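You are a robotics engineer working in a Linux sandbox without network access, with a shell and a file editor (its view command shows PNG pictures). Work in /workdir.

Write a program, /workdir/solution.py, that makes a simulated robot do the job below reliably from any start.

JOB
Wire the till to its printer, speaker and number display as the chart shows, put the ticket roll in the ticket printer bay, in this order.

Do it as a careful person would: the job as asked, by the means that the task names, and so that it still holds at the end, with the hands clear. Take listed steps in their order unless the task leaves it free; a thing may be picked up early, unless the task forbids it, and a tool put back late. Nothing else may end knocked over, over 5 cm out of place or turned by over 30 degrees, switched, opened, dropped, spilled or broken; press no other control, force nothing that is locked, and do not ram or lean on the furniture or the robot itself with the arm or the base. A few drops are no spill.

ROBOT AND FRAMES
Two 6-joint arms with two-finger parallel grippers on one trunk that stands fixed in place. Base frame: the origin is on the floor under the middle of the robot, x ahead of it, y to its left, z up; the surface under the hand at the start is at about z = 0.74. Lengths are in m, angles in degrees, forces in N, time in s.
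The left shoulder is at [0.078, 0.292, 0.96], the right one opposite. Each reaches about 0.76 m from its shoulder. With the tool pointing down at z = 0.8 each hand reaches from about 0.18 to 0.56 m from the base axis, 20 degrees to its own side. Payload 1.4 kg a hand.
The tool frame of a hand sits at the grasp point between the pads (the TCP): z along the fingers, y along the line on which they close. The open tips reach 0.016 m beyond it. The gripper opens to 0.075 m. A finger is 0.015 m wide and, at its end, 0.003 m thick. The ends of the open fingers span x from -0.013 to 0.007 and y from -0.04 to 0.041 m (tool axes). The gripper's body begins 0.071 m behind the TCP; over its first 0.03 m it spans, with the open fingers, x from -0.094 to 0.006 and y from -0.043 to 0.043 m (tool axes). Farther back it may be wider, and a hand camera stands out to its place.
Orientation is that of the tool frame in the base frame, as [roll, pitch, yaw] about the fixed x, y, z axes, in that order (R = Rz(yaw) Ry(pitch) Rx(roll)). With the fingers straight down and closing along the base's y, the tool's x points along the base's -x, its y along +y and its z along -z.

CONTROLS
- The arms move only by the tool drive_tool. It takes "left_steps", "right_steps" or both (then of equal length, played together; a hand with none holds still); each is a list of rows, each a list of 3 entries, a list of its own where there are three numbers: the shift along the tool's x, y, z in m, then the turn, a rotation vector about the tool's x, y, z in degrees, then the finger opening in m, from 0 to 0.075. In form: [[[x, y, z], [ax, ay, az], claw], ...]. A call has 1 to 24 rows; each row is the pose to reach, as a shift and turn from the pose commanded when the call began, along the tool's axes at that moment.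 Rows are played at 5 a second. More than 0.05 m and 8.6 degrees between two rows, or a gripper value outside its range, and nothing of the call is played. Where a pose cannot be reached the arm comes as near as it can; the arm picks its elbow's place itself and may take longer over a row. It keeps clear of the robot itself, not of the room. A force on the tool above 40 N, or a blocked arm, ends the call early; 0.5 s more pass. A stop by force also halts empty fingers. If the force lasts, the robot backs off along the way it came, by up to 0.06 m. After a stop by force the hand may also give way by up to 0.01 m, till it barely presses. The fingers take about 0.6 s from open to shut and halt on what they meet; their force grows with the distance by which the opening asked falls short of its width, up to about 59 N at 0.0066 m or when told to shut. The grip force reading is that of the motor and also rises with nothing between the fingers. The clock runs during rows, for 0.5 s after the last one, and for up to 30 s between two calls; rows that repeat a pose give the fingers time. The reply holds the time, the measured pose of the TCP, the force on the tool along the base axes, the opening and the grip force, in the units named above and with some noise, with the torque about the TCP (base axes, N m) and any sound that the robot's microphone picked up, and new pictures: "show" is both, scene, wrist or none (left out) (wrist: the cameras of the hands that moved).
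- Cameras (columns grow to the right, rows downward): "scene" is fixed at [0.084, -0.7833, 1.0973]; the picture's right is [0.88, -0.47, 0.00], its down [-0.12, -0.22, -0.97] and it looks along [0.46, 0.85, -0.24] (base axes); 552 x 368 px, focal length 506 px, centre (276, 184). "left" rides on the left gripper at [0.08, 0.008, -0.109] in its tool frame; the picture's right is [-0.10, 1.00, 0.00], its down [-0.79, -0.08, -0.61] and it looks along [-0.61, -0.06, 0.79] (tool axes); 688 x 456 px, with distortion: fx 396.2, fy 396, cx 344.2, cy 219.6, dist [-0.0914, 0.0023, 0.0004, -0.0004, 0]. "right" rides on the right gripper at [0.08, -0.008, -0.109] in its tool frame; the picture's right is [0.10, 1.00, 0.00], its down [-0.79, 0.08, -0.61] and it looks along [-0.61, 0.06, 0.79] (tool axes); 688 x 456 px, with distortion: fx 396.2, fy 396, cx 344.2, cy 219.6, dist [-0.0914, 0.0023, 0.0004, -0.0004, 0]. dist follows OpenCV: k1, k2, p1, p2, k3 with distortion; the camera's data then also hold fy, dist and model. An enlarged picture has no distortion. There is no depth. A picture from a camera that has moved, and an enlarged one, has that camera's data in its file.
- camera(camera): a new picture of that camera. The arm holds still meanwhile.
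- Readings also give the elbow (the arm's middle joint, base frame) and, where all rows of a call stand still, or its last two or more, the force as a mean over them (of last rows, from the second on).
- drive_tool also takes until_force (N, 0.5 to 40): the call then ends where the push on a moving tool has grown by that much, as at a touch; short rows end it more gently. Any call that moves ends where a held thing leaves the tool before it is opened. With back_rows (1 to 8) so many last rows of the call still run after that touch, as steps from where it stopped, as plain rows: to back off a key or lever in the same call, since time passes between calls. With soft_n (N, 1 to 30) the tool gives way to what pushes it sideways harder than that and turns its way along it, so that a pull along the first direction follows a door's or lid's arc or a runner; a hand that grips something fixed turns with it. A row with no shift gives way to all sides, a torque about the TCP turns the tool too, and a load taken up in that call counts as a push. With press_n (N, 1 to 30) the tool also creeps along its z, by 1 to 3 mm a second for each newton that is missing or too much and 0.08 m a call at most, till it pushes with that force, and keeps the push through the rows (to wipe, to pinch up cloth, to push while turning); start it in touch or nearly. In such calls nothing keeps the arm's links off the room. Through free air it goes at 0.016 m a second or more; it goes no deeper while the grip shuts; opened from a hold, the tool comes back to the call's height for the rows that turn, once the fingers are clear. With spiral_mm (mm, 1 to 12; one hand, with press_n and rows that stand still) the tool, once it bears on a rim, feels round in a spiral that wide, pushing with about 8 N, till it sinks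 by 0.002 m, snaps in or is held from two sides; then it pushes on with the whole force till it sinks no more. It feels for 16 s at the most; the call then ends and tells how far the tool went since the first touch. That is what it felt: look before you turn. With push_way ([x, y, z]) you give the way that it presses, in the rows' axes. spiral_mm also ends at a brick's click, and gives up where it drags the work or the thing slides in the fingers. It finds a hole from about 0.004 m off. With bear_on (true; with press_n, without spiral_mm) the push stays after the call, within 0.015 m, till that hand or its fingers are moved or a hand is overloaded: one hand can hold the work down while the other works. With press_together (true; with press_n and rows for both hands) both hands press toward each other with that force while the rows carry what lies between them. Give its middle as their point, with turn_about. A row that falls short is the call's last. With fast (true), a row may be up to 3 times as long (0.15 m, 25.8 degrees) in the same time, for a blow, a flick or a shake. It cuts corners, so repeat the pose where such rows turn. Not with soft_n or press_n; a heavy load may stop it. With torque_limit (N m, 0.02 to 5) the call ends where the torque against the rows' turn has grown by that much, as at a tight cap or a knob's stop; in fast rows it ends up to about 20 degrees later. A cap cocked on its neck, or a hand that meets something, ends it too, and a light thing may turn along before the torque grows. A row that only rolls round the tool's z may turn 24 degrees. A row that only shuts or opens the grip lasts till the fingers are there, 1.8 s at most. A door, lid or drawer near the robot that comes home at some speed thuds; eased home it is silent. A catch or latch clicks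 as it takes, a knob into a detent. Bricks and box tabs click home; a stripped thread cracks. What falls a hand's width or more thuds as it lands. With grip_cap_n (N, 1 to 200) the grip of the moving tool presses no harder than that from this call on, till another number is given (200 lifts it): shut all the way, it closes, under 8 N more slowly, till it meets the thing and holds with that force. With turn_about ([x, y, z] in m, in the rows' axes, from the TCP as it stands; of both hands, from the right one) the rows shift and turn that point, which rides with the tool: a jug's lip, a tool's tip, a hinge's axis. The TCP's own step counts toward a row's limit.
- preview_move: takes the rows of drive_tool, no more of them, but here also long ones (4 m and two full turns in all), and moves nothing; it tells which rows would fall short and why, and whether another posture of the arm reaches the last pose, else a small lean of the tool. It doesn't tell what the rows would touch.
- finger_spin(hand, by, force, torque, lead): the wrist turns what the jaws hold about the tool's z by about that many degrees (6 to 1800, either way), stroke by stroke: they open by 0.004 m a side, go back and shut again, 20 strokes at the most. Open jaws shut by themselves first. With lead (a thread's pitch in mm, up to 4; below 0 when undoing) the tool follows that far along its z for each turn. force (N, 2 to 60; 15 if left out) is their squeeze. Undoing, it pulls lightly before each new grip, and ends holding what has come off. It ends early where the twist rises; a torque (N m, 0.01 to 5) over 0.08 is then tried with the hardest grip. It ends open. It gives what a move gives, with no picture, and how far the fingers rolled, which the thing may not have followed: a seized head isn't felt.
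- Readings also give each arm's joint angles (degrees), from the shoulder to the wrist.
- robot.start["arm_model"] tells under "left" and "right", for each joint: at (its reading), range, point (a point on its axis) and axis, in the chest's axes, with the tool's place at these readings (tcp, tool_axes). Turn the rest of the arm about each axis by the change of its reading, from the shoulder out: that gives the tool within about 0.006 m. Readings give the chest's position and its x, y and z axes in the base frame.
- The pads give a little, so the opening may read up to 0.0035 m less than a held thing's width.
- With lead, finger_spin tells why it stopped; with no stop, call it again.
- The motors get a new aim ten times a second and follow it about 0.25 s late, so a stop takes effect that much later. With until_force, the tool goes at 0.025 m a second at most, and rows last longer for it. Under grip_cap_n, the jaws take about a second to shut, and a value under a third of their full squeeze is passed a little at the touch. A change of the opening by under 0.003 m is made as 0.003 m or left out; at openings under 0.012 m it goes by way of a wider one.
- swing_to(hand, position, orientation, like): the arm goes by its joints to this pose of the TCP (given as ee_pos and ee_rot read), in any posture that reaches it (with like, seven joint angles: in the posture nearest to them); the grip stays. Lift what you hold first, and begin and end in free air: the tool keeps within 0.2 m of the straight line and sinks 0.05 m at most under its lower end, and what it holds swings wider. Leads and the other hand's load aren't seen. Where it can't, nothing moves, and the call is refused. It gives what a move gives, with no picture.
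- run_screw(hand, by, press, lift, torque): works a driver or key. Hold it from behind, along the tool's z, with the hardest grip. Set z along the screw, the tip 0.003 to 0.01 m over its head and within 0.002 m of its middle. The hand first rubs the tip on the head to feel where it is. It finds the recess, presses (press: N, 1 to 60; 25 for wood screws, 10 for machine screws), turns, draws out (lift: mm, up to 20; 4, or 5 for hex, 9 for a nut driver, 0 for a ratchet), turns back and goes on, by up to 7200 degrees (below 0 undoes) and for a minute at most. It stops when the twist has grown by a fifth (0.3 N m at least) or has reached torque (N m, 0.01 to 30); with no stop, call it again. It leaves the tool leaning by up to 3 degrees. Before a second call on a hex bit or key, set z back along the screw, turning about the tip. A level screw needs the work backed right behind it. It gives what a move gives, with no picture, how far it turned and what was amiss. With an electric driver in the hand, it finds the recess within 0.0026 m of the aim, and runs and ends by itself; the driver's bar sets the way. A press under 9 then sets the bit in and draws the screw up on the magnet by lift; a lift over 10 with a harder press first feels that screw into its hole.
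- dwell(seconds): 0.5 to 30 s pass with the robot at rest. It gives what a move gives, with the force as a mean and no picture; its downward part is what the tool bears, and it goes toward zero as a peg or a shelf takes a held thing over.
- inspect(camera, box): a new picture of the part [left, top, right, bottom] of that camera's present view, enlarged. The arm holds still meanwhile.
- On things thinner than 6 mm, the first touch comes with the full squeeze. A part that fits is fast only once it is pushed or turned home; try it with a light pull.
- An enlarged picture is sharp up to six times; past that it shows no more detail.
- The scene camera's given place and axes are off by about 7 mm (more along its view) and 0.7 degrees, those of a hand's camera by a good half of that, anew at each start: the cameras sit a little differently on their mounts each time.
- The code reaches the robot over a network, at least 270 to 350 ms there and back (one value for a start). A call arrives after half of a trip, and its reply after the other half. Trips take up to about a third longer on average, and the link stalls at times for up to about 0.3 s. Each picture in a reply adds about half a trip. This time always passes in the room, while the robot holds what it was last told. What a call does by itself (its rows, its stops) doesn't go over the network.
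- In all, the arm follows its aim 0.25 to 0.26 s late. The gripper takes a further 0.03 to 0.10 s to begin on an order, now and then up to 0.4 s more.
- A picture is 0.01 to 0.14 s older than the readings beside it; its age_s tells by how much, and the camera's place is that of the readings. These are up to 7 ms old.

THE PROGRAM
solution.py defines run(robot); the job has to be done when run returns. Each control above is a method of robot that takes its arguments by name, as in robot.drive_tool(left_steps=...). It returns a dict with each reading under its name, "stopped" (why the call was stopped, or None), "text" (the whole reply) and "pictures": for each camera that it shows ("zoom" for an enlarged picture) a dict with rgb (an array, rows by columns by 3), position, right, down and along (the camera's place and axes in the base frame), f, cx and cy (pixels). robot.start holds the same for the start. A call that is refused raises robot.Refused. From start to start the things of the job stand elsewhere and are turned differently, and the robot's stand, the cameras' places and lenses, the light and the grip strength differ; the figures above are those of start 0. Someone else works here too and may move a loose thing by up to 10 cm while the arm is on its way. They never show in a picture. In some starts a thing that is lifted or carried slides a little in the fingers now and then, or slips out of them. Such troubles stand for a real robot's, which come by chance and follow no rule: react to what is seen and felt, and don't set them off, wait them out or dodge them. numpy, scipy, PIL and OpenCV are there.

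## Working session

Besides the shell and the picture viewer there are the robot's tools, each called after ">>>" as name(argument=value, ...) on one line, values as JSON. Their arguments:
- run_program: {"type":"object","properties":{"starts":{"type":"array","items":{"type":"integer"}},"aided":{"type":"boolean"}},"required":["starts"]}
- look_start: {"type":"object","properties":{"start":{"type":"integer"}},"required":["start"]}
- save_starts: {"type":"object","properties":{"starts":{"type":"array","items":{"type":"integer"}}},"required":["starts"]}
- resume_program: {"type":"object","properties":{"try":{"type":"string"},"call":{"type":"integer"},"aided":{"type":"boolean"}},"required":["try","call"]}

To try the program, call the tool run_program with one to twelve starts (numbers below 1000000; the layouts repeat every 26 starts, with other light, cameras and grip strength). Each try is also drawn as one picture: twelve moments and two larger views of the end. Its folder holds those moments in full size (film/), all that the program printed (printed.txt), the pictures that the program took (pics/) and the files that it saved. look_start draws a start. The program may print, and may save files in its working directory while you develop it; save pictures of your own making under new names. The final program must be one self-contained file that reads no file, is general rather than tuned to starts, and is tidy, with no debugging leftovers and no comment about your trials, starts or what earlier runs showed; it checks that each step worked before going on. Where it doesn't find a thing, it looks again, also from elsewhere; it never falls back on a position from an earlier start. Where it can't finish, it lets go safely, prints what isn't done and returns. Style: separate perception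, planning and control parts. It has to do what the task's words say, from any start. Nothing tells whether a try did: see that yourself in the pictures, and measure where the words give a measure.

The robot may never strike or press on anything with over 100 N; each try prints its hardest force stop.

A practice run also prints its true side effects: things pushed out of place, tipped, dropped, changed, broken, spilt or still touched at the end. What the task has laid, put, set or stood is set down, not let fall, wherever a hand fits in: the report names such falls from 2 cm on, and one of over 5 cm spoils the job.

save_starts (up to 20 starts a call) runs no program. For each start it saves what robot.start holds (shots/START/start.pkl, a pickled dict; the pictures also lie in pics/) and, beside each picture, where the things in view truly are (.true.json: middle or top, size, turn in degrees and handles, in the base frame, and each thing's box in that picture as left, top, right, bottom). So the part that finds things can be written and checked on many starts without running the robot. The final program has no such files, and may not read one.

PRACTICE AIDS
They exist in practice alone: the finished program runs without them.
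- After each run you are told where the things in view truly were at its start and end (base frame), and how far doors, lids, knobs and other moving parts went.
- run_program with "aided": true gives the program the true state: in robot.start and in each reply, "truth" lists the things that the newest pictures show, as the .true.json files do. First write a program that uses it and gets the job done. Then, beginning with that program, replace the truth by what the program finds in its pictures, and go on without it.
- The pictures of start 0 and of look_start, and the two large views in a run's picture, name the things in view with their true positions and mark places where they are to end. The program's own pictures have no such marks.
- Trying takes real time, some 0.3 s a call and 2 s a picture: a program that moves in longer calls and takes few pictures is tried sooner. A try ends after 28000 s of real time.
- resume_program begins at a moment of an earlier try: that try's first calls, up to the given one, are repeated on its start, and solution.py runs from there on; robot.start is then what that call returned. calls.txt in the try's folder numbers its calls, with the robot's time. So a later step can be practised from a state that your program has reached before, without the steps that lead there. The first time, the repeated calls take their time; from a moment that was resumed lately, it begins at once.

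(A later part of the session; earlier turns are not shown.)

>>> run_program(starts=[132,133,134,135,136,137,138,139,140,141,142,143], aided=true)

```text
start 132: the program ran to its end; ended at 532 s after 359 calls; force stops 0; side effects: none; picture: runs/040_start132/film.png
truly, at the start (base frame, m): blue lead middle [0.3, 0.289, 0.743]; blue plug middle [0.378, 0.188, 0.746], turned -100.0 degrees; blue plug middle [0.409, 0.355, 0.746], turned -101.0 degrees; green lead middle [0.334, -0.162, 0.743]; green plug middle [0.372, -0.068, 0.746], turned -62.0 degrees; green plug middle [0.433, -0.183, 0.746], turned -62.0 degrees; red lead middle [0.28, -0.154, 0.742]; red plug middle [0.399, 0.025, 0.746], turned -87.0 degrees; red plug middle [0.417, -0.32, 0.746], turned -87.0 degrees; ticket roll middle [0.448, 0.442, 0.773], turned 132.0 degrees; ticket printer bay top [0.534, 0.31, 0.82], turned -90.0 degrees; roll holder middle [0.449, 0.442, 0.745], turned 132.0 degrees; cream till middle [0.642, 0.038, 0.808], turned -96.0 degrees
truly, at the end (base frame, m): blue lead middle [0.383, 0.23, 0.766]; blue plug middle [0.48, 0.146, 0.785], turned -96.0 degrees; blue plug middle [0.474, 0.31, 0.785], turned -90.0 degrees; green lead middle [0.392, -0.111, 0.778]; green plug middle [0.46, -0.043, 0.785], turned -96.0 degrees; green plug middle [0.474, -0.18, 0.785], turned -90.0 degrees; red lead middle [0.347, -0.134, 0.757]; red plug middle [0.467, 0.037, 0.785], turned -96.0 degrees; red plug middle [0.472, -0.315, 0.785], turned -90.0 degrees; ticket roll middle [0.533, 0.311, 0.849], turned 90.0 degrees; ticket printer bay top [0.534, 0.31, 0.82], turned -90.0 degrees; roll holder middle [0.448, 0.443, 0.745], turned 132.0 degrees
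[48] Plugged the blue lead into the till.
[94] Plugged the blue lead into the printer.
[143] Plugged the green lead into the till.
[187] Plugged the green lead into the speaker.
[242] Plugged the red lead into the till.
[284] Plugged the red lead into the display.
[359] The job is done.
[359] real time 758 cpu 56

start 133: the program ran to its end; ended at 519 s after 358 calls; force stops 0; side effects: none; picture: runs/040_start133/film.png
truly, at the start (base frame, m): blue lead middle [0.308, -0.029, 0.743]; blue plug middle [0.394, -0.124, 0.746], turned -96.0 degrees; blue plug middle [0.412, 0.045, 0.746], turned -96.0 degrees; green lead middle [0.314, -0.271, 0.743]; green plug middle [0.351, -0.176, 0.746], turned -61.0 degrees; green plug middle [0.412, -0.293, 0.746], turned -62.0 degrees; red lead middle [0.265, -0.351, 0.742]; red plug middle [0.423, -0.205, 0.746], turned -97.0 degrees; red plug middle [0.36, -0.543, 0.746], turned -100.0 degrees; ticket roll middle [0.332, 0.216, 0.773], turned -68.0 degrees; ticket printer bay top [0.534, 0.06, 0.82], turned -90.0 degrees; roll holder middle [0.331, 0.216, 0.745], turned -68.0 degrees; cream till middle [0.647, -0.198, 0.808], turned -92.0 degrees
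truly, at the end (base frame, m): blue lead middle [0.382, -0.021, 0.766]; blue plug middle [0.478, -0.102, 0.785], turned -92.0 degrees; blue plug middle [0.473, 0.06, 0.785], turned -90.0 degrees; green lead middle [0.397, -0.36, 0.778]; green plug middle [0.472, -0.292, 0.785], turned -92.0 degrees; green plug middle [0.474, -0.43, 0.785], turned -90.0 degrees; red lead middle [0.348, -0.386, 0.757]; red plug middle [0.472, -0.212, 0.785], turned -92.0 degrees; red plug middle [0.472, -0.565, 0.785], turned -90.0 degrees; ticket roll middle [0.534, 0.06, 0.849], turned -90.0 degrees; ticket printer bay top [0.534, 0.06, 0.82], turned -90.0 degrees; roll holder middle [0.331, 0.216, 0.745], turned -68.0 degrees; cream till middle [0.647, -0.198, 0.808], turned -92.0 degrees
[57] Plugged the blue lead into the printer.
[100] Plugged the blue lead into the till.
[154] Plugged the green lead into the speaker.
[198] Plugged the green lead into the till.
[249] Plugged the red lead into the till.
[290] Plugged the red lead into the display.
[358] The job is done.
[358] real time 782 cpu 51

start 134: the program ran to its end; ended at 519 s after 365 calls; force stops 0; side effects: none; picture: runs/040_start134/film.png
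truly, at the start (base frame, m): blue lead middle [0.331, 0.229, 0.743]; blue plug middle [0.417, 0.134, 0.746], turned -96.0 degrees; blue plug middle [0.436, 0.303, 0.746], turned -96.0 degrees; green lead middle [0.338, -0.155, 0.743]; green plug middle [0.399, -0.074, 0.746], turned -77.0 degrees; green plug middle [0.428, -0.201, 0.746], turned -77.0 degrees; red lead middle [0.294, -0.169, 0.742]; red plug middle [0.43, -0.002, 0.746], turned -93.0 degrees; red plug middle [0.415, -0.347, 0.746], turned -93.0 degrees; ticket roll middle [0.441, 0.448, 0.773], turned -103.0 degrees; ticket printer bay top [0.534, 0.26, 0.82], turned -90.0 degrees; roll holder middle [0.441, 0.448, 0.745], turned -103.0 degrees
truly, at the end (base frame, m): blue lead middle [0.397, 0.17, 0.768]; blue plug middle [0.504, 0.085, 0.785], turned -94.0 degrees; blue plug middle [0.473, 0.26, 0.785], turned -90.0 degrees; green lead middle [0.405, -0.163, 0.777]; green plug middle [0.49, -0.105, 0.785], turned -94.0 degrees; green plug middle [0.474, -0.23, 0.785], turned -90.0 degrees; red lead middle [0.357, -0.19, 0.757]; red plug middle [0.494, -0.025, 0.785], turned -95.0 degrees; red plug middle [0.472, -0.365, 0.785], turned -90.0 degrees; ticket roll middle [0.535, 0.26, 0.849], turned -90.0 degrees; ticket printer bay top [0.534, 0.26, 0.82], turned -90.0 degrees; roll holder middle [0.441, 0.447, 0.745], turned -103.0 degrees
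[51] Plugged the blue lead into the till.
[93] Plugged the blue lead into the printer.
[148] Plugged the green lead into the speaker.
[193] Plugged the green lead into the till.
[248] Plugged the red lead into the display.
[291] Plugged the red lead into the till.
[365] The job is done.
[365] real time 756 cpu 53

start 135: the program ran to its end; ended at 553 s after 382 calls; force stops 0; side effects: none; picture: runs/040_start135/film.png
truly, at the start (base frame, m): blue lead middle [0.363, 0.193, 0.743]; blue plug middle [0.484, 0.153, 0.746], turned -66.0 degrees; blue plug middle [0.416, 0.309, 0.746], turned -66.0 degrees; green lead middle [0.363, 0.006, 0.743]; green plug middle [0.458, 0.041, 0.746], turned -110.0 degrees; green plug middle [0.415, -0.081, 0.746], turned -110.0 degrees; red lead middle [0.229, -0.079, 0.731]; red plug middle [0.341, 0.103, 0.746], turned -86.0 degrees; red plug middle [0.366, -0.241, 0.746], turned -86.0 degrees; ticket roll middle [0.437, 0.485, 0.773], turned 52.0 degrees; ticket printer bay top [0.584, 0.36, 0.82], turned -90.0 degrees; roll holder middle [0.437, 0.485, 0.745], turned 52.0 degrees
truly, at the end (base frame, m): blue lead middle [0.433, 0.27, 0.767]; blue plug middle [0.526, 0.188, 0.785], turned -85.0 degrees; blue plug middle [0.523, 0.36, 0.785], turned -90.0 degrees; green lead middle [0.457, -0.065, 0.777]; green plug middle [0.524, -0.13, 0.785], turned -90.0 degrees; red lead middle [0.401, -0.098, 0.757]; red plug middle [0.534, 0.078, 0.785], turned -85.0 degrees; red plug middle [0.522, -0.265, 0.785], turned -90.0 degrees; ticket roll middle [0.585, 0.359, 0.849], turned 90.0 degrees; ticket printer bay top [0.584, 0.36, 0.82], turned -90.0 degrees; roll holder middle [0.437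, 0.484, 0.745], turned 52.0 degrees
[47] Plugged the blue lead into the printer.
[91] Plugged the blue lead into the till.
[146] Plugged the green lead into the speaker.
[189] Plugged the green lead into the till.
[250] Plugged the red lead into the display.
[262] Trying again, as the red plug is not where it was.
[311] Plugged the red lead into the till.
[382] The job is done.
[382] real time 794 cpu 59

start 136: the program ran to its end; ended at 506 s after 344 calls; force stops 0; side effects: none; picture: runs/040_start136/film.png
truly, at the start (base frame, m): blue lead middle [0.358, 0.087, 0.743]; blue plug middle [0.419, -0.025, 0.746], turned -110.0 degrees; blue plug middle [0.476, 0.135, 0.746], turned -110.0 degrees; green lead middle [0.336, -0.154, 0.743]; green plug middle [0.436, -0.137, 0.746], turned -121.0 degrees; green plug middle [0.369, -0.249, 0.746], turned -121.0 degrees; red lead middle [0.302, -0.231, 0.742]; red plug middle [0.452, -0.078, 0.746], turned -98.0 degrees; red plug middle [0.406, -0.42, 0.746], turned -98.0 degrees; ticket roll middle [0.489, 0.343, 0.773], turned 85.0 degrees; ticket printer bay top [0.584, 0.21, 0.82], turned -90.0 degrees; roll holder middle [0.49, 0.343, 0.745], turned 85.0 degrees
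truly, at the end (base frame, m): blue lead middle [0.419, 0.125, 0.767]; blue plug middle [0.499, 0.035, 0.785], turned -88.0 degrees; blue plug middle [0.524, 0.21, 0.785], turned -90.0 degrees; green lead middle [0.437, -0.221, 0.777]; green plug middle [0.505, -0.155, 0.785], turned -88.0 degrees; green plug middle [0.524, -0.28, 0.785], turned -90.0 degrees; red lead middle [0.384, -0.247, 0.757]; red plug middle [0.522, -0.415, 0.785], turned -90.0 degrees; ticket roll middle [0.585, 0.21, 0.849], turned 90.0 degrees; ticket printer bay top [0.584, 0.21, 0.82], turned -90.0 degrees; roll holder middle [0.49, 0.343, 0.745], turned 85.0 degrees
[46] Plugged the blue lead into the printer.
[89] Plugged the blue lead into the till.
[142] Plugged the green lead into the till.
[184] Plugged the green lead into the speaker.
[235] Plugged the red lead into the till.
[277] Plugged the red lead into the display.
[344] The job is done.
[344] real time 755 cpu 51

start 137: the program ran to its end; ended at 494 s after 345 calls; force stops 0; side effects: none; picture: runs/040_start137/film.png
truly, at the start (base frame, m): blue lead middle [0.285, 0.135, 0.743]; blue plug middle [0.355, 0.028, 0.746], turned -105.0 degrees; blue plug middle [0.399, 0.192, 0.746], turned -105.0 degrees; green lead middle [0.275, -0.25, 0.743]; green plug middle [0.325, -0.162, 0.746], turned -70.0 degrees; green plug middle [0.37, -0.284, 0.746], turned -70.0 degrees; red lead middle [0.281, -0.271, 0.742]; red plug middle [0.418, -0.106, 0.746], turned -93.0 degrees; red plug middle [0.4, -0.45, 0.746], turned -93.0 degrees; ticket roll middle [0.501, 0.416, 0.773], turned 102.0 degrees; ticket printer bay top [0.534, 0.16, 0.82], turned -90.0 degrees; cream till middle [0.643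, -0.121, 0.808], turned -97.0 degrees; roll holder middle [0.502, 0.416, 0.745], turned 102.0 degrees
truly, at the end (base frame, m): blue lead middle [0.385, 0.077, 0.767]; blue plug middle [0.483, -0.011, 0.785], turned -97.0 degrees; blue plug middle [0.473, 0.16, 0.785], turned -90.0 degrees; green lead middle [0.391, -0.263, 0.777]; green plug middle [0.46, -0.199, 0.785], turned -97.0 degrees; green plug middle [0.474, -0.33, 0.785], turned -90.0 degrees; red lead middle [0.345, -0.29, 0.757]; red plug middle [0.467, -0.12, 0.785], turned -97.0 degrees; red plug middle [0.472, -0.465, 0.785], turned -90.0 degrees; ticket roll middle [0.535, 0.16, 0.849], turned 90.0 degrees; ticket printer bay top [0.534, 0.16, 0.82], turned -90.0 degrees; roll holder middle [0.501, 0.416, 0.745], turned 102.0 degrees
[47] Plugged the blue lead into the till.
[90] Plugged the blue lead into the printer.
[145] Plugged the green lead into the speaker.
[188] Plugged the green lead into the till.
[238] Plugged the red lead into the display.
[279] Plugged the red lead into the till.
[345] The job is done.
[345] real time 699 cpu 50

start 138: the program ran to its end; ended at 562 s after 391 calls; force stops 0; side effects: none; picture: runs/040_start138/film.png
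truly, at the start (base frame, m): blue lead middle [0.34, 0.32, 0.743]; blue plug middle [0.442, 0.244, 0.746], turned -85.0 degrees; blue plug middle [0.427, 0.413, 0.746], turned -85.0 degrees; green lead middle [0.38, -0.064, 0.743]; green plug middle [0.444, 0.014, 0.746], turned -80.0 degrees; green plug middle [0.468, -0.114, 0.746], turned -80.0 degrees; red lead middle [0.299, -0.069, 0.742]; red plug middle [0.404, 0.118, 0.746], turned -83.0 degrees; red plug middle [0.449, -0.224, 0.746], turned -83.0 degrees; ticket roll middle [0.445, 0.479, 0.773], turned 158.0 degrees; ticket printer bay top [0.584, 0.36, 0.82], turned -90.0 degrees; roll holder middle [0.445, 0.48, 0.745], turned 158.0 degrees
truly, at the end (base frame, m): blue lead middle [0.418, 0.278, 0.767]; blue plug middle [0.497, 0.189, 0.785], turned -89.0 degrees; blue plug middle [0.524, 0.36, 0.785], turned -90.0 degrees; green lead middle [0.436, -0.07, 0.777]; green plug middle [0.501, -0.001, 0.785], turned -89.0 degrees; green plug middle [0.524, -0.13, 0.785], turned -90.0 degrees; red lead middle [0.384, -0.098, 0.757]; red plug middle [0.497, 0.079, 0.785], turned -89.0 degrees; red plug middle [0.522, -0.265, 0.785], turned -90.0 degrees; ticket roll middle [0.586, 0.36, 0.849], turned 90.0 degrees; ticket printer bay top [0.584, 0.36, 0.82], turned -90.0 degrees; roll holder middle [0.446, 0.48, 0.745], turned 158.0 degrees
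[60] Plugged the blue lead into the till.
[131] Plugged the blue lead into the printer.
[182] Plugged the green lead into the speaker.
[227] Plugged the green lead into the till.
[278] Plugged the red lead into the display.
[319] Plugged the red lead into the till.
[391] The job is done.
[391] real time 811 cpu 53

start 139: the program ran to its end; ended at 575 s after 386 calls; force stops 0; side effects: none; picture: runs/040_start139/film.png
truly, at the start (base frame, m): blue lead middle [0.356, 0.072, 0.743]; blue plug middle [0.471, 0.017, 0.746], turned -74.0 degrees; blue plug middle [0.424, 0.18, 0.746], turned -74.0 degrees; green lead middle [0.363, -0.203, 0.743]; green plug middle [0.43, -0.128, 0.746], turned -82.0 degrees; green plug middle [0.449, -0.257, 0.746], turned -82.0 degrees; red lead middle [0.299, -0.21, 0.742]; red plug middle [0.411, -0.026, 0.746], turned -85.0 degrees; red plug middle [0.443, -0.369, 0.746], turned -85.0 degrees; ticket roll middle [0.449, 0.293, 0.773], turned 7.0 degrees; ticket printer bay top [0.584, 0.21, 0.82], turned -90.0 degrees; roll holder middle [0.449, 0.293, 0.745], turned 7.0 degrees
truly, at the end (base frame, m): blue lead middle [0.422, 0.129, 0.767]; blue plug middle [0.508, 0.045, 0.785], turned -87.0 degrees; blue plug middle [0.524, 0.21, 0.785], turned -90.0 degrees; green lead middle [0.444, -0.215, 0.777]; green plug middle [0.517, -0.144, 0.785], turned -87.0 degrees; green plug middle [0.524, -0.28, 0.785], turned -90.0 degrees; red lead middle [0.391, -0.245, 0.757]; red plug middle [0.511, -0.064, 0.785], turned -87.0 degrees; red plug middle [0.522, -0.415, 0.785], turned -90.0 degrees; ticket roll middle [0.585, 0.207, 0.849], turned 90.0 degrees; ticket printer bay top [0.584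, 0.21, 0.82], turned -90.0 degrees; roll holder middle [0.448, 0.293, 0.745], turned 7.0 degrees
[48] Plugged the blue lead into the printer.
[92] Plugged the blue lead into the till.
[143] Plugged the green lead into the speaker.
[177] Trying again, as the green plug has slid in the fingers.
[228] Plugged the green lead into the till.
[280] Plugged the red lead into the display.
[320] Plugged the red lead into the till.
[386] The job is done.
[386] real time 839 cpu 53

start 140: the program ran to its end; ended at 614 s after 408 calls; force stops 0; side effects: none; picture: runs/040_start140/film.png
truly, at the start (base frame, m): blue lead middle [0.311, 0.118, 0.743]; blue plug middle [0.377, 0.008, 0.746], turned -107.0 degrees; blue plug middle [0.427, 0.171, 0.746], turned -107.0 degrees; green lead middle [0.221, -0.184, 0.744]; green plug middle [0.244, -0.082, 0.746], turned -50.0 degrees; green plug middle [0.318, -0.189, 0.746], turned -50.0 degrees; red lead middle [0.244, -0.246, 0.742]; red plug middle [0.393, -0.092, 0.746], turned -98.0 degrees; red plug middle [0.347, -0.434, 0.746], turned -98.0 degrees; ticket roll middle [0.31, 0.407, 0.773], turned 13.0 degrees; ticket printer bay top [0.534, 0.16, 0.82], turned -90.0 degrees; roll holder middle [0.31, 0.406, 0.745], turned 13.0 degrees; cream till middle [0.64, -0.076, 0.808], turned -84.0 degrees
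truly, at the end (base frame, m): blue lead middle [0.374, 0.077, 0.767]; blue plug middle [0.46, -0.004, 0.785], turned -84.0 degrees; blue plug middle [0.474, 0.16, 0.785], turned -90.0 degrees; green lead middle [0.4, -0.263, 0.777]; green plug middle [0.479, -0.193, 0.785], turned -84.0 degrees; green plug middle [0.474, -0.33, 0.785], turned -90.0 degrees; red lead middle [0.345, -0.297, 0.757]; red plug middle [0.469, -0.113, 0.785], turned -84.0 degrees; red plug middle [0.472, -0.466, 0.785], turned -88.0 degrees; ticket roll middle [0.534, 0.158, 0.849], turned -91.0 degrees; ticket printer bay top [0.534, 0.16, 0.82], turned -90.0 degrees; roll holder middle [0.31, 0.406, 0.745], turned 13.0 degrees
[55] Plugged the blue lead into the printer.
[99] Plugged the blue lead into the till.
[159] Plugged the green lead into the speaker.
[191] Trying again, as the green plug has slid in the fingers.
[243] Plugged the green lead into the till.
[293] Plugged the red lead into the display.
[332] Plugged the red lead into the till.
[408] The job is done.
[408] real time 878 cpu 57

start 141: the program ran to its end; ended at 497 s after 350 calls; force stops 0; side effects: none; picture: runs/040_start141/film.png
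truly, at the start (base frame, m): blue lead middle [0.341, 0.206, 0.743]; blue plug middle [0.453, 0.144, 0.746], turned -77.0 degrees; blue plug middle [0.415, 0.31, 0.746], turned -77.0 degrees; green lead middle [0.343, -0.042, 0.743]; green plug middle [0.4, 0.042, 0.746], turned -74.0 degrees; green plug middle [0.436, -0.083, 0.746], turned -74.0 degrees; red lead middle [0.291, -0.051, 0.743]; red plug middle [0.386, 0.144, 0.747], turned -78.0 degrees; red plug middle [0.448, -0.198, 0.746], turned -80.0 degrees; ticket roll middle [0.554, 0.474, 0.773], turned -10.0 degrees; ticket printer bay top [0.584, 0.36, 0.82], turned -90.0 degrees; roll holder middle [0.554, 0.474, 0.745], turned -10.0 degrees
truly, at the end (base frame, m): blue lead middle [0.422, 0.279, 0.76]; blue plug middle [0.5, 0.194, 0.784], turned -88.0 degrees; blue plug middle [0.524, 0.36, 0.785], turned -90.0 degrees; green lead middle [0.439, -0.067, 0.777]; green plug middle [0.507, 0.004, 0.785], turned -88.0 degrees; green plug middle [0.524, -0.13, 0.785], turned -90.0 degrees; red lead middle [0.387, -0.096, 0.757]; red plug middle [0.502, 0.084, 0.785], turned -88.0 degrees; red plug middle [0.522, -0.265, 0.785], turned -90.0 degrees; ticket roll middle [0.585, 0.36, 0.849], turned -90.0 degrees; ticket printer bay top [0.584, 0.36, 0.82], turned -90.0 degrees; roll holder middle [0.554, 0.474, 0.745], turned -10.0 degrees
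[46] Plugged the blue lead into the printer.
[90] Plugged the blue lead into the till.
[141] Plugged the green lead into the speaker.
[187] Plugged the green lead into the till.
[238] Plugged the red lead into the display.
[279] Plugged the red lead into the till.
[350] The job is done.
[350] real time 739 cpu 51

start 142: the program ran to its end; ended at 589 s after 390 calls; force stops 0; side effects: none; picture: runs/040_start142/film.png
truly, at the start (base frame, m): blue lead middle [0.378, 0.068, 0.743]; blue plug middle [0.469, -0.023, 0.746], turned -93.0 degrees; blue plug middle [0.478, 0.147, 0.746], turned -93.0 degrees; green lead middle [0.319, -0.267, 0.743]; green plug middle [0.401, -0.207, 0.746], turned -94.0 degrees; green plug middle [0.392, -0.337, 0.746], turned -94.0 degrees; red lead middle [0.251, -0.271, 0.739]; red plug middle [0.358, -0.084, 0.746], turned -83.0 degrees; red plug middle [0.399, -0.427, 0.746], turned -83.0 degrees; ticket roll middle [0.411, 0.349, 0.773], turned -29.0 degrees; ticket printer bay top [0.584, 0.11, 0.82], turned -90.0 degrees; roll holder middle [0.411, 0.349, 0.745], turned -29.0 degrees
truly, at the end (base frame, m): blue lead middle [0.447, 0.018, 0.767]; blue plug middle [0.554, -0.066, 0.785], turned -92.0 degrees; blue plug middle [0.524, 0.11, 0.785], turned -90.0 degrees; green lead middle [0.459, -0.313, 0.777]; green plug middle [0.548, -0.256, 0.785], turned -92.0 degrees; green plug middle [0.524, -0.38, 0.785], turned -90.0 degrees; red lead middle [0.409, -0.342, 0.757]; red plug middle [0.548, -0.176, 0.785], turned -92.0 degrees; red plug middle [0.522, -0.515, 0.785], turned -90.0 degrees; ticket roll middle [0.588, 0.108, 0.849], turned -90.0 degrees; ticket printer bay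 top [0.584, 0.11, 0.82], turned -90.0 degrees; roll holder middle [0.41, 0.349, 0.745], turned -29.0 degrees
[59] Plugged the blue lead into the till.
[103] Plugged the blue lead into the printer.
[163] Plugged the green lead into the speaker.
[208] Plugged the green lead into the till.
[264] Plugged the red lead into the display.
[308] Plugged the red lead into the till.
[390] The job is done.
[390] real time 884 cpu 60

start 143: the program ran to its end; ended at 554 s after 392 calls; force stops 0; side effects: none; picture: runs/040_start143/film.png
truly, at the start (base frame, m): blue lead middle [0.299, 0.053, 0.743]; blue plug middle [0.366, -0.056, 0.746], turned -107.0 degrees; blue plug middle [0.415, 0.107, 0.746], turned -107.0 degrees; green lead middle [0.332, -0.249, 0.743]; green plug middle [0.416, -0.192, 0.746], turned -96.0 degrees; green plug middle [0.403, -0.321, 0.746], turned -96.0 degrees; red lead middle [0.292, -0.321, 0.742]; red plug middle [0.412, -0.143, 0.746], turned -87.0 degrees; red plug middle [0.43, -0.487, 0.746], turned -87.0 degrees; ticket roll middle [0.276, 0.21, 0.773], turned -27.0 degrees; ticket printer bay top [0.534, 0.16, 0.82], turned -90.0 degrees; roll holder middle [0.276, 0.209, 0.745], turned -27.0 degrees; cream till middle [0.628, -0.097, 0.808], turned -87.0 degrees
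truly, at the end (base frame, m): blue lead middle [0.371, 0.074, 0.767]; blue plug middle [0.451, -0.016, 0.785], turned -87.0 degrees; blue plug middle [0.474, 0.16, 0.785], turned -90.0 degrees; green lead middle [0.39, -0.271, 0.778]; green plug middle [0.462, -0.206, 0.785], turned -87.0 degrees; green plug middle [0.474, -0.33, 0.785], turned -90.0 degrees; red lead middle [0.335, -0.299, 0.757]; red plug middle [0.455, -0.126, 0.785], turned -87.0 degrees; red plug middle [0.472, -0.465, 0.785], turned -90.0 degrees; ticket roll middle [0.535, 0.161, 0.849], turned -90.0 degrees; ticket printer bay top [0.534, 0.16, 0.82], turned -90.0 degrees; roll holder middle [0.275, 0.21, 0.745], turned -27.0 degrees
[85] Plugged the blue lead into the printer.
[131] Plugged the blue lead into the till.
[186] Plugged the green lead into the till.
[232] Plugged the green lead into the speaker.
[283] Plugged the red lead into the till.
[326] Plugged the red lead into the display.
[392] The job is done.
[392] real time 835 cpu 57
```

```bash
cd /workdir && ls && ls keep && cp -r src keep/src_040 && cat dev/build.sh && wc -l src/*.py
```

```text
__pycache__
dev
keep
pics
runs
shots
solution.py
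src
start0
src_024
src_028
src_030
src_031
src_032
src_033
src_035
v022.py
#!/bin/bash
# usage: build.sh [tail.py]
cd /workdir; cat src/*.py $@ > solution.py; python -m py_compile solution.py && wc -l solution.py
   148 src/10_base.py
   188 src/20_models.py
    47 src/25_plugs.py
   138 src/30_camera.py
   291 src/40_world.py
   264 src/50_outlines.py
   162 src/55_roll.py
   250 src/70_planning.py
   217 src/80_control.py
   317 src/84_plugging.py
   151 src/86_loading.py
   149 src/90_job.py
  2322 total
```

```bash
cd /workdir && dev/build.sh && python dev/lint.py && grep -n "truth\|open(\|pickle\|debug" solution.py | head; sed -n 1,150p solution.py
```

```text
2322 solution.py
longish match_area 33
longish find_row 33
undefined set()
"""Wires a till to its printer, speaker and number display, then loads the ticket roll.

Parts: models of the things, geometry and kinematics, perception, planning, control, the job.
Lengths are in metres and angles in radians unless a name or comment says otherwise.
"""
import itertools
from collections import Counter
from contextlib import suppress
from dataclasses import dataclass, field
from functools import lru_cache, partial

import cv2
import numpy as np
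from scipy import ndimage
from scipy.sparse.csgraph import dijkstra
from scipy.spatial.distance import cdist
from scipy.spatial.transform import Rotation

MM = 0.001
DEG = np.pi / 180
TABLE_Z = 0.74
UP = np.array([0.0, 0.0, 1.0])
HANDS = ("left", "right")


# ======================================================================================
# Geometry and kinematics
# ======================================================================================

def turn(vector):
    """Rotation matrix of a rotation vector."""
    return cv2.Rodrigues(np.asarray(vector, float))[0]


def turn_vector(matrix):
    return Rotation.from_matrix(matrix).as_rotvec()


def frame(axes=None, origin=(0, 0, 0)):
    pose = np.eye(4)
    if axes is not None:
        pose[:3, :3] = axes
    pose[:3, 3] = origin
    return pose


def inverse(pose):
    return frame(pose[:3, :3].T, -pose[:3, :3].T @ pose[:3, 3])


def carry(pose, points):
    """Points given in a frame, expressed in that frame's parent."""
    return np.asarray(points, float) @ pose[:3, :3].T + pose[:3, 3]


def nudged(pose, step):
    """The pose shifted by step[:3] and turned by step[3:], both in its own axes."""
    return pose @ frame(turn(step[3:]), step[:3])


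def shifted(pose, shift):
    return frame(pose[:3, :3], pose[:3, 3] + shift)


def gap(start, end):
    """The step that nudges start onto end."""
    between = inverse(start) @ end
    return np.r_[between[:3, 3], turn_vector(between[:3, :3])]


def apart(one, other, lever=0.0):
    """How far two poses are apart; their turn counts as the arc of a lever."""
    return np.linalg.norm(gap(one, other) * np.repeat((1, lever), 3))


def level_frame(x, y, heading, z=TABLE_Z):
    return frame(turn(UP * heading), (x, y, z))


def heading_of(pose):
    return np.arctan2(pose[1, 0], pose[0, 0])


def wrapped(angle):
    return (angle + np.pi) % (2 * np.pi) - np.pi


def unit(vector):
    return vector / np.linalg.norm(vector, axis=-1, keepdims=True)


def tool_axes(heading, tilt):
    """Fingers down and closing across the heading, then tilted so that they point along it."""
    return turn(UP * heading) @ turn([0, -tilt, 0]) @ np.diag([-1.0, 1.0, -1.0])


def jacobian(function, x, step=1e-6):
    """Value and numerical derivative of a vector function."""
    value = function(x)
    return value, np.stack([(function(x + e) - value) / step for e in np.eye(len(x)) * step], axis=1)


class Kinematics:
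    """The six moving joints of one arm, in the base frame."""

    def __init__(self, start, hand):
        model = start["arm_model"][hand]
        self.moving = [i for i, (low, high) in enumerate(model["range"]) if high > low]
        chest = np.array(start["chest position"])
        self.home = np.radians(model["at"])[self.moving]
        self.limits = np.radians(model["range"])[self.moving]
        self.points = np.array(model["point"])[self.moving] + chest
        self.axes = unit(np.array(model["axis"])[self.moving])
        axes = Rotation.from_matrix(np.array(model["tool_axes"]).T).as_matrix()
        self.tool = frame(axes, np.array(model["tcp"]) + chest)

    def chain(self, joints):
        """Tool pose, and each joint's point and axis."""
        pose, points, axes = np.eye(4), [], []
        for point, axis, angle in zip(self.points, self.axes, joints - self.home):
            points.append(carry(pose, point))
            axes.append(pose[:3, :3] @ axis)
            rotation = turn(axis * angle)
            pose = pose @ frame(rotation, point - rotation @ point)
        return pose @ self.tool, np.array(points), np.array(axes)

    def motion(self, joints):
        """Tool pose, and the tool's step (in its own axes) for each radian of each joint."""
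        pose, points, axes = self.chain(joints)
        rotation = pose[:3, :3]
        return pose, np.hstack([np.cross(axes, pose[:3, 3] - points) @ rotation, axes @ rotation]).T

    def solve(self, goal, joints=None):
        """Joint angles that reach the pose, or None."""
        joints = self.home.copy() if joints is None else joints.copy()
        weight = np.array([1, 1, 1, 0.2, 0.2, 0.2])
        for _ in range(40):
            pose, motion = self.motion(joints)
            error, motion = gap(pose, goal) * weight, motion * weight[:, None]
            if np.linalg.norm(error) < 0.03 * MM:
                return joints
            step = np.linalg.solve(motion.T @ motion + 1e-4 * np.eye(6), motion.T @ error)
            joints = np.clip(joints + step / max(1, np.abs(step).max() / 0.4), *self.limits.T)
        return None

    def room(self, joints):
        """Angle left to the nearest joint stop."""
        return min((joints - self.limits[:, 0]).min(), (self.limits[:, 1] - joints).min())
```

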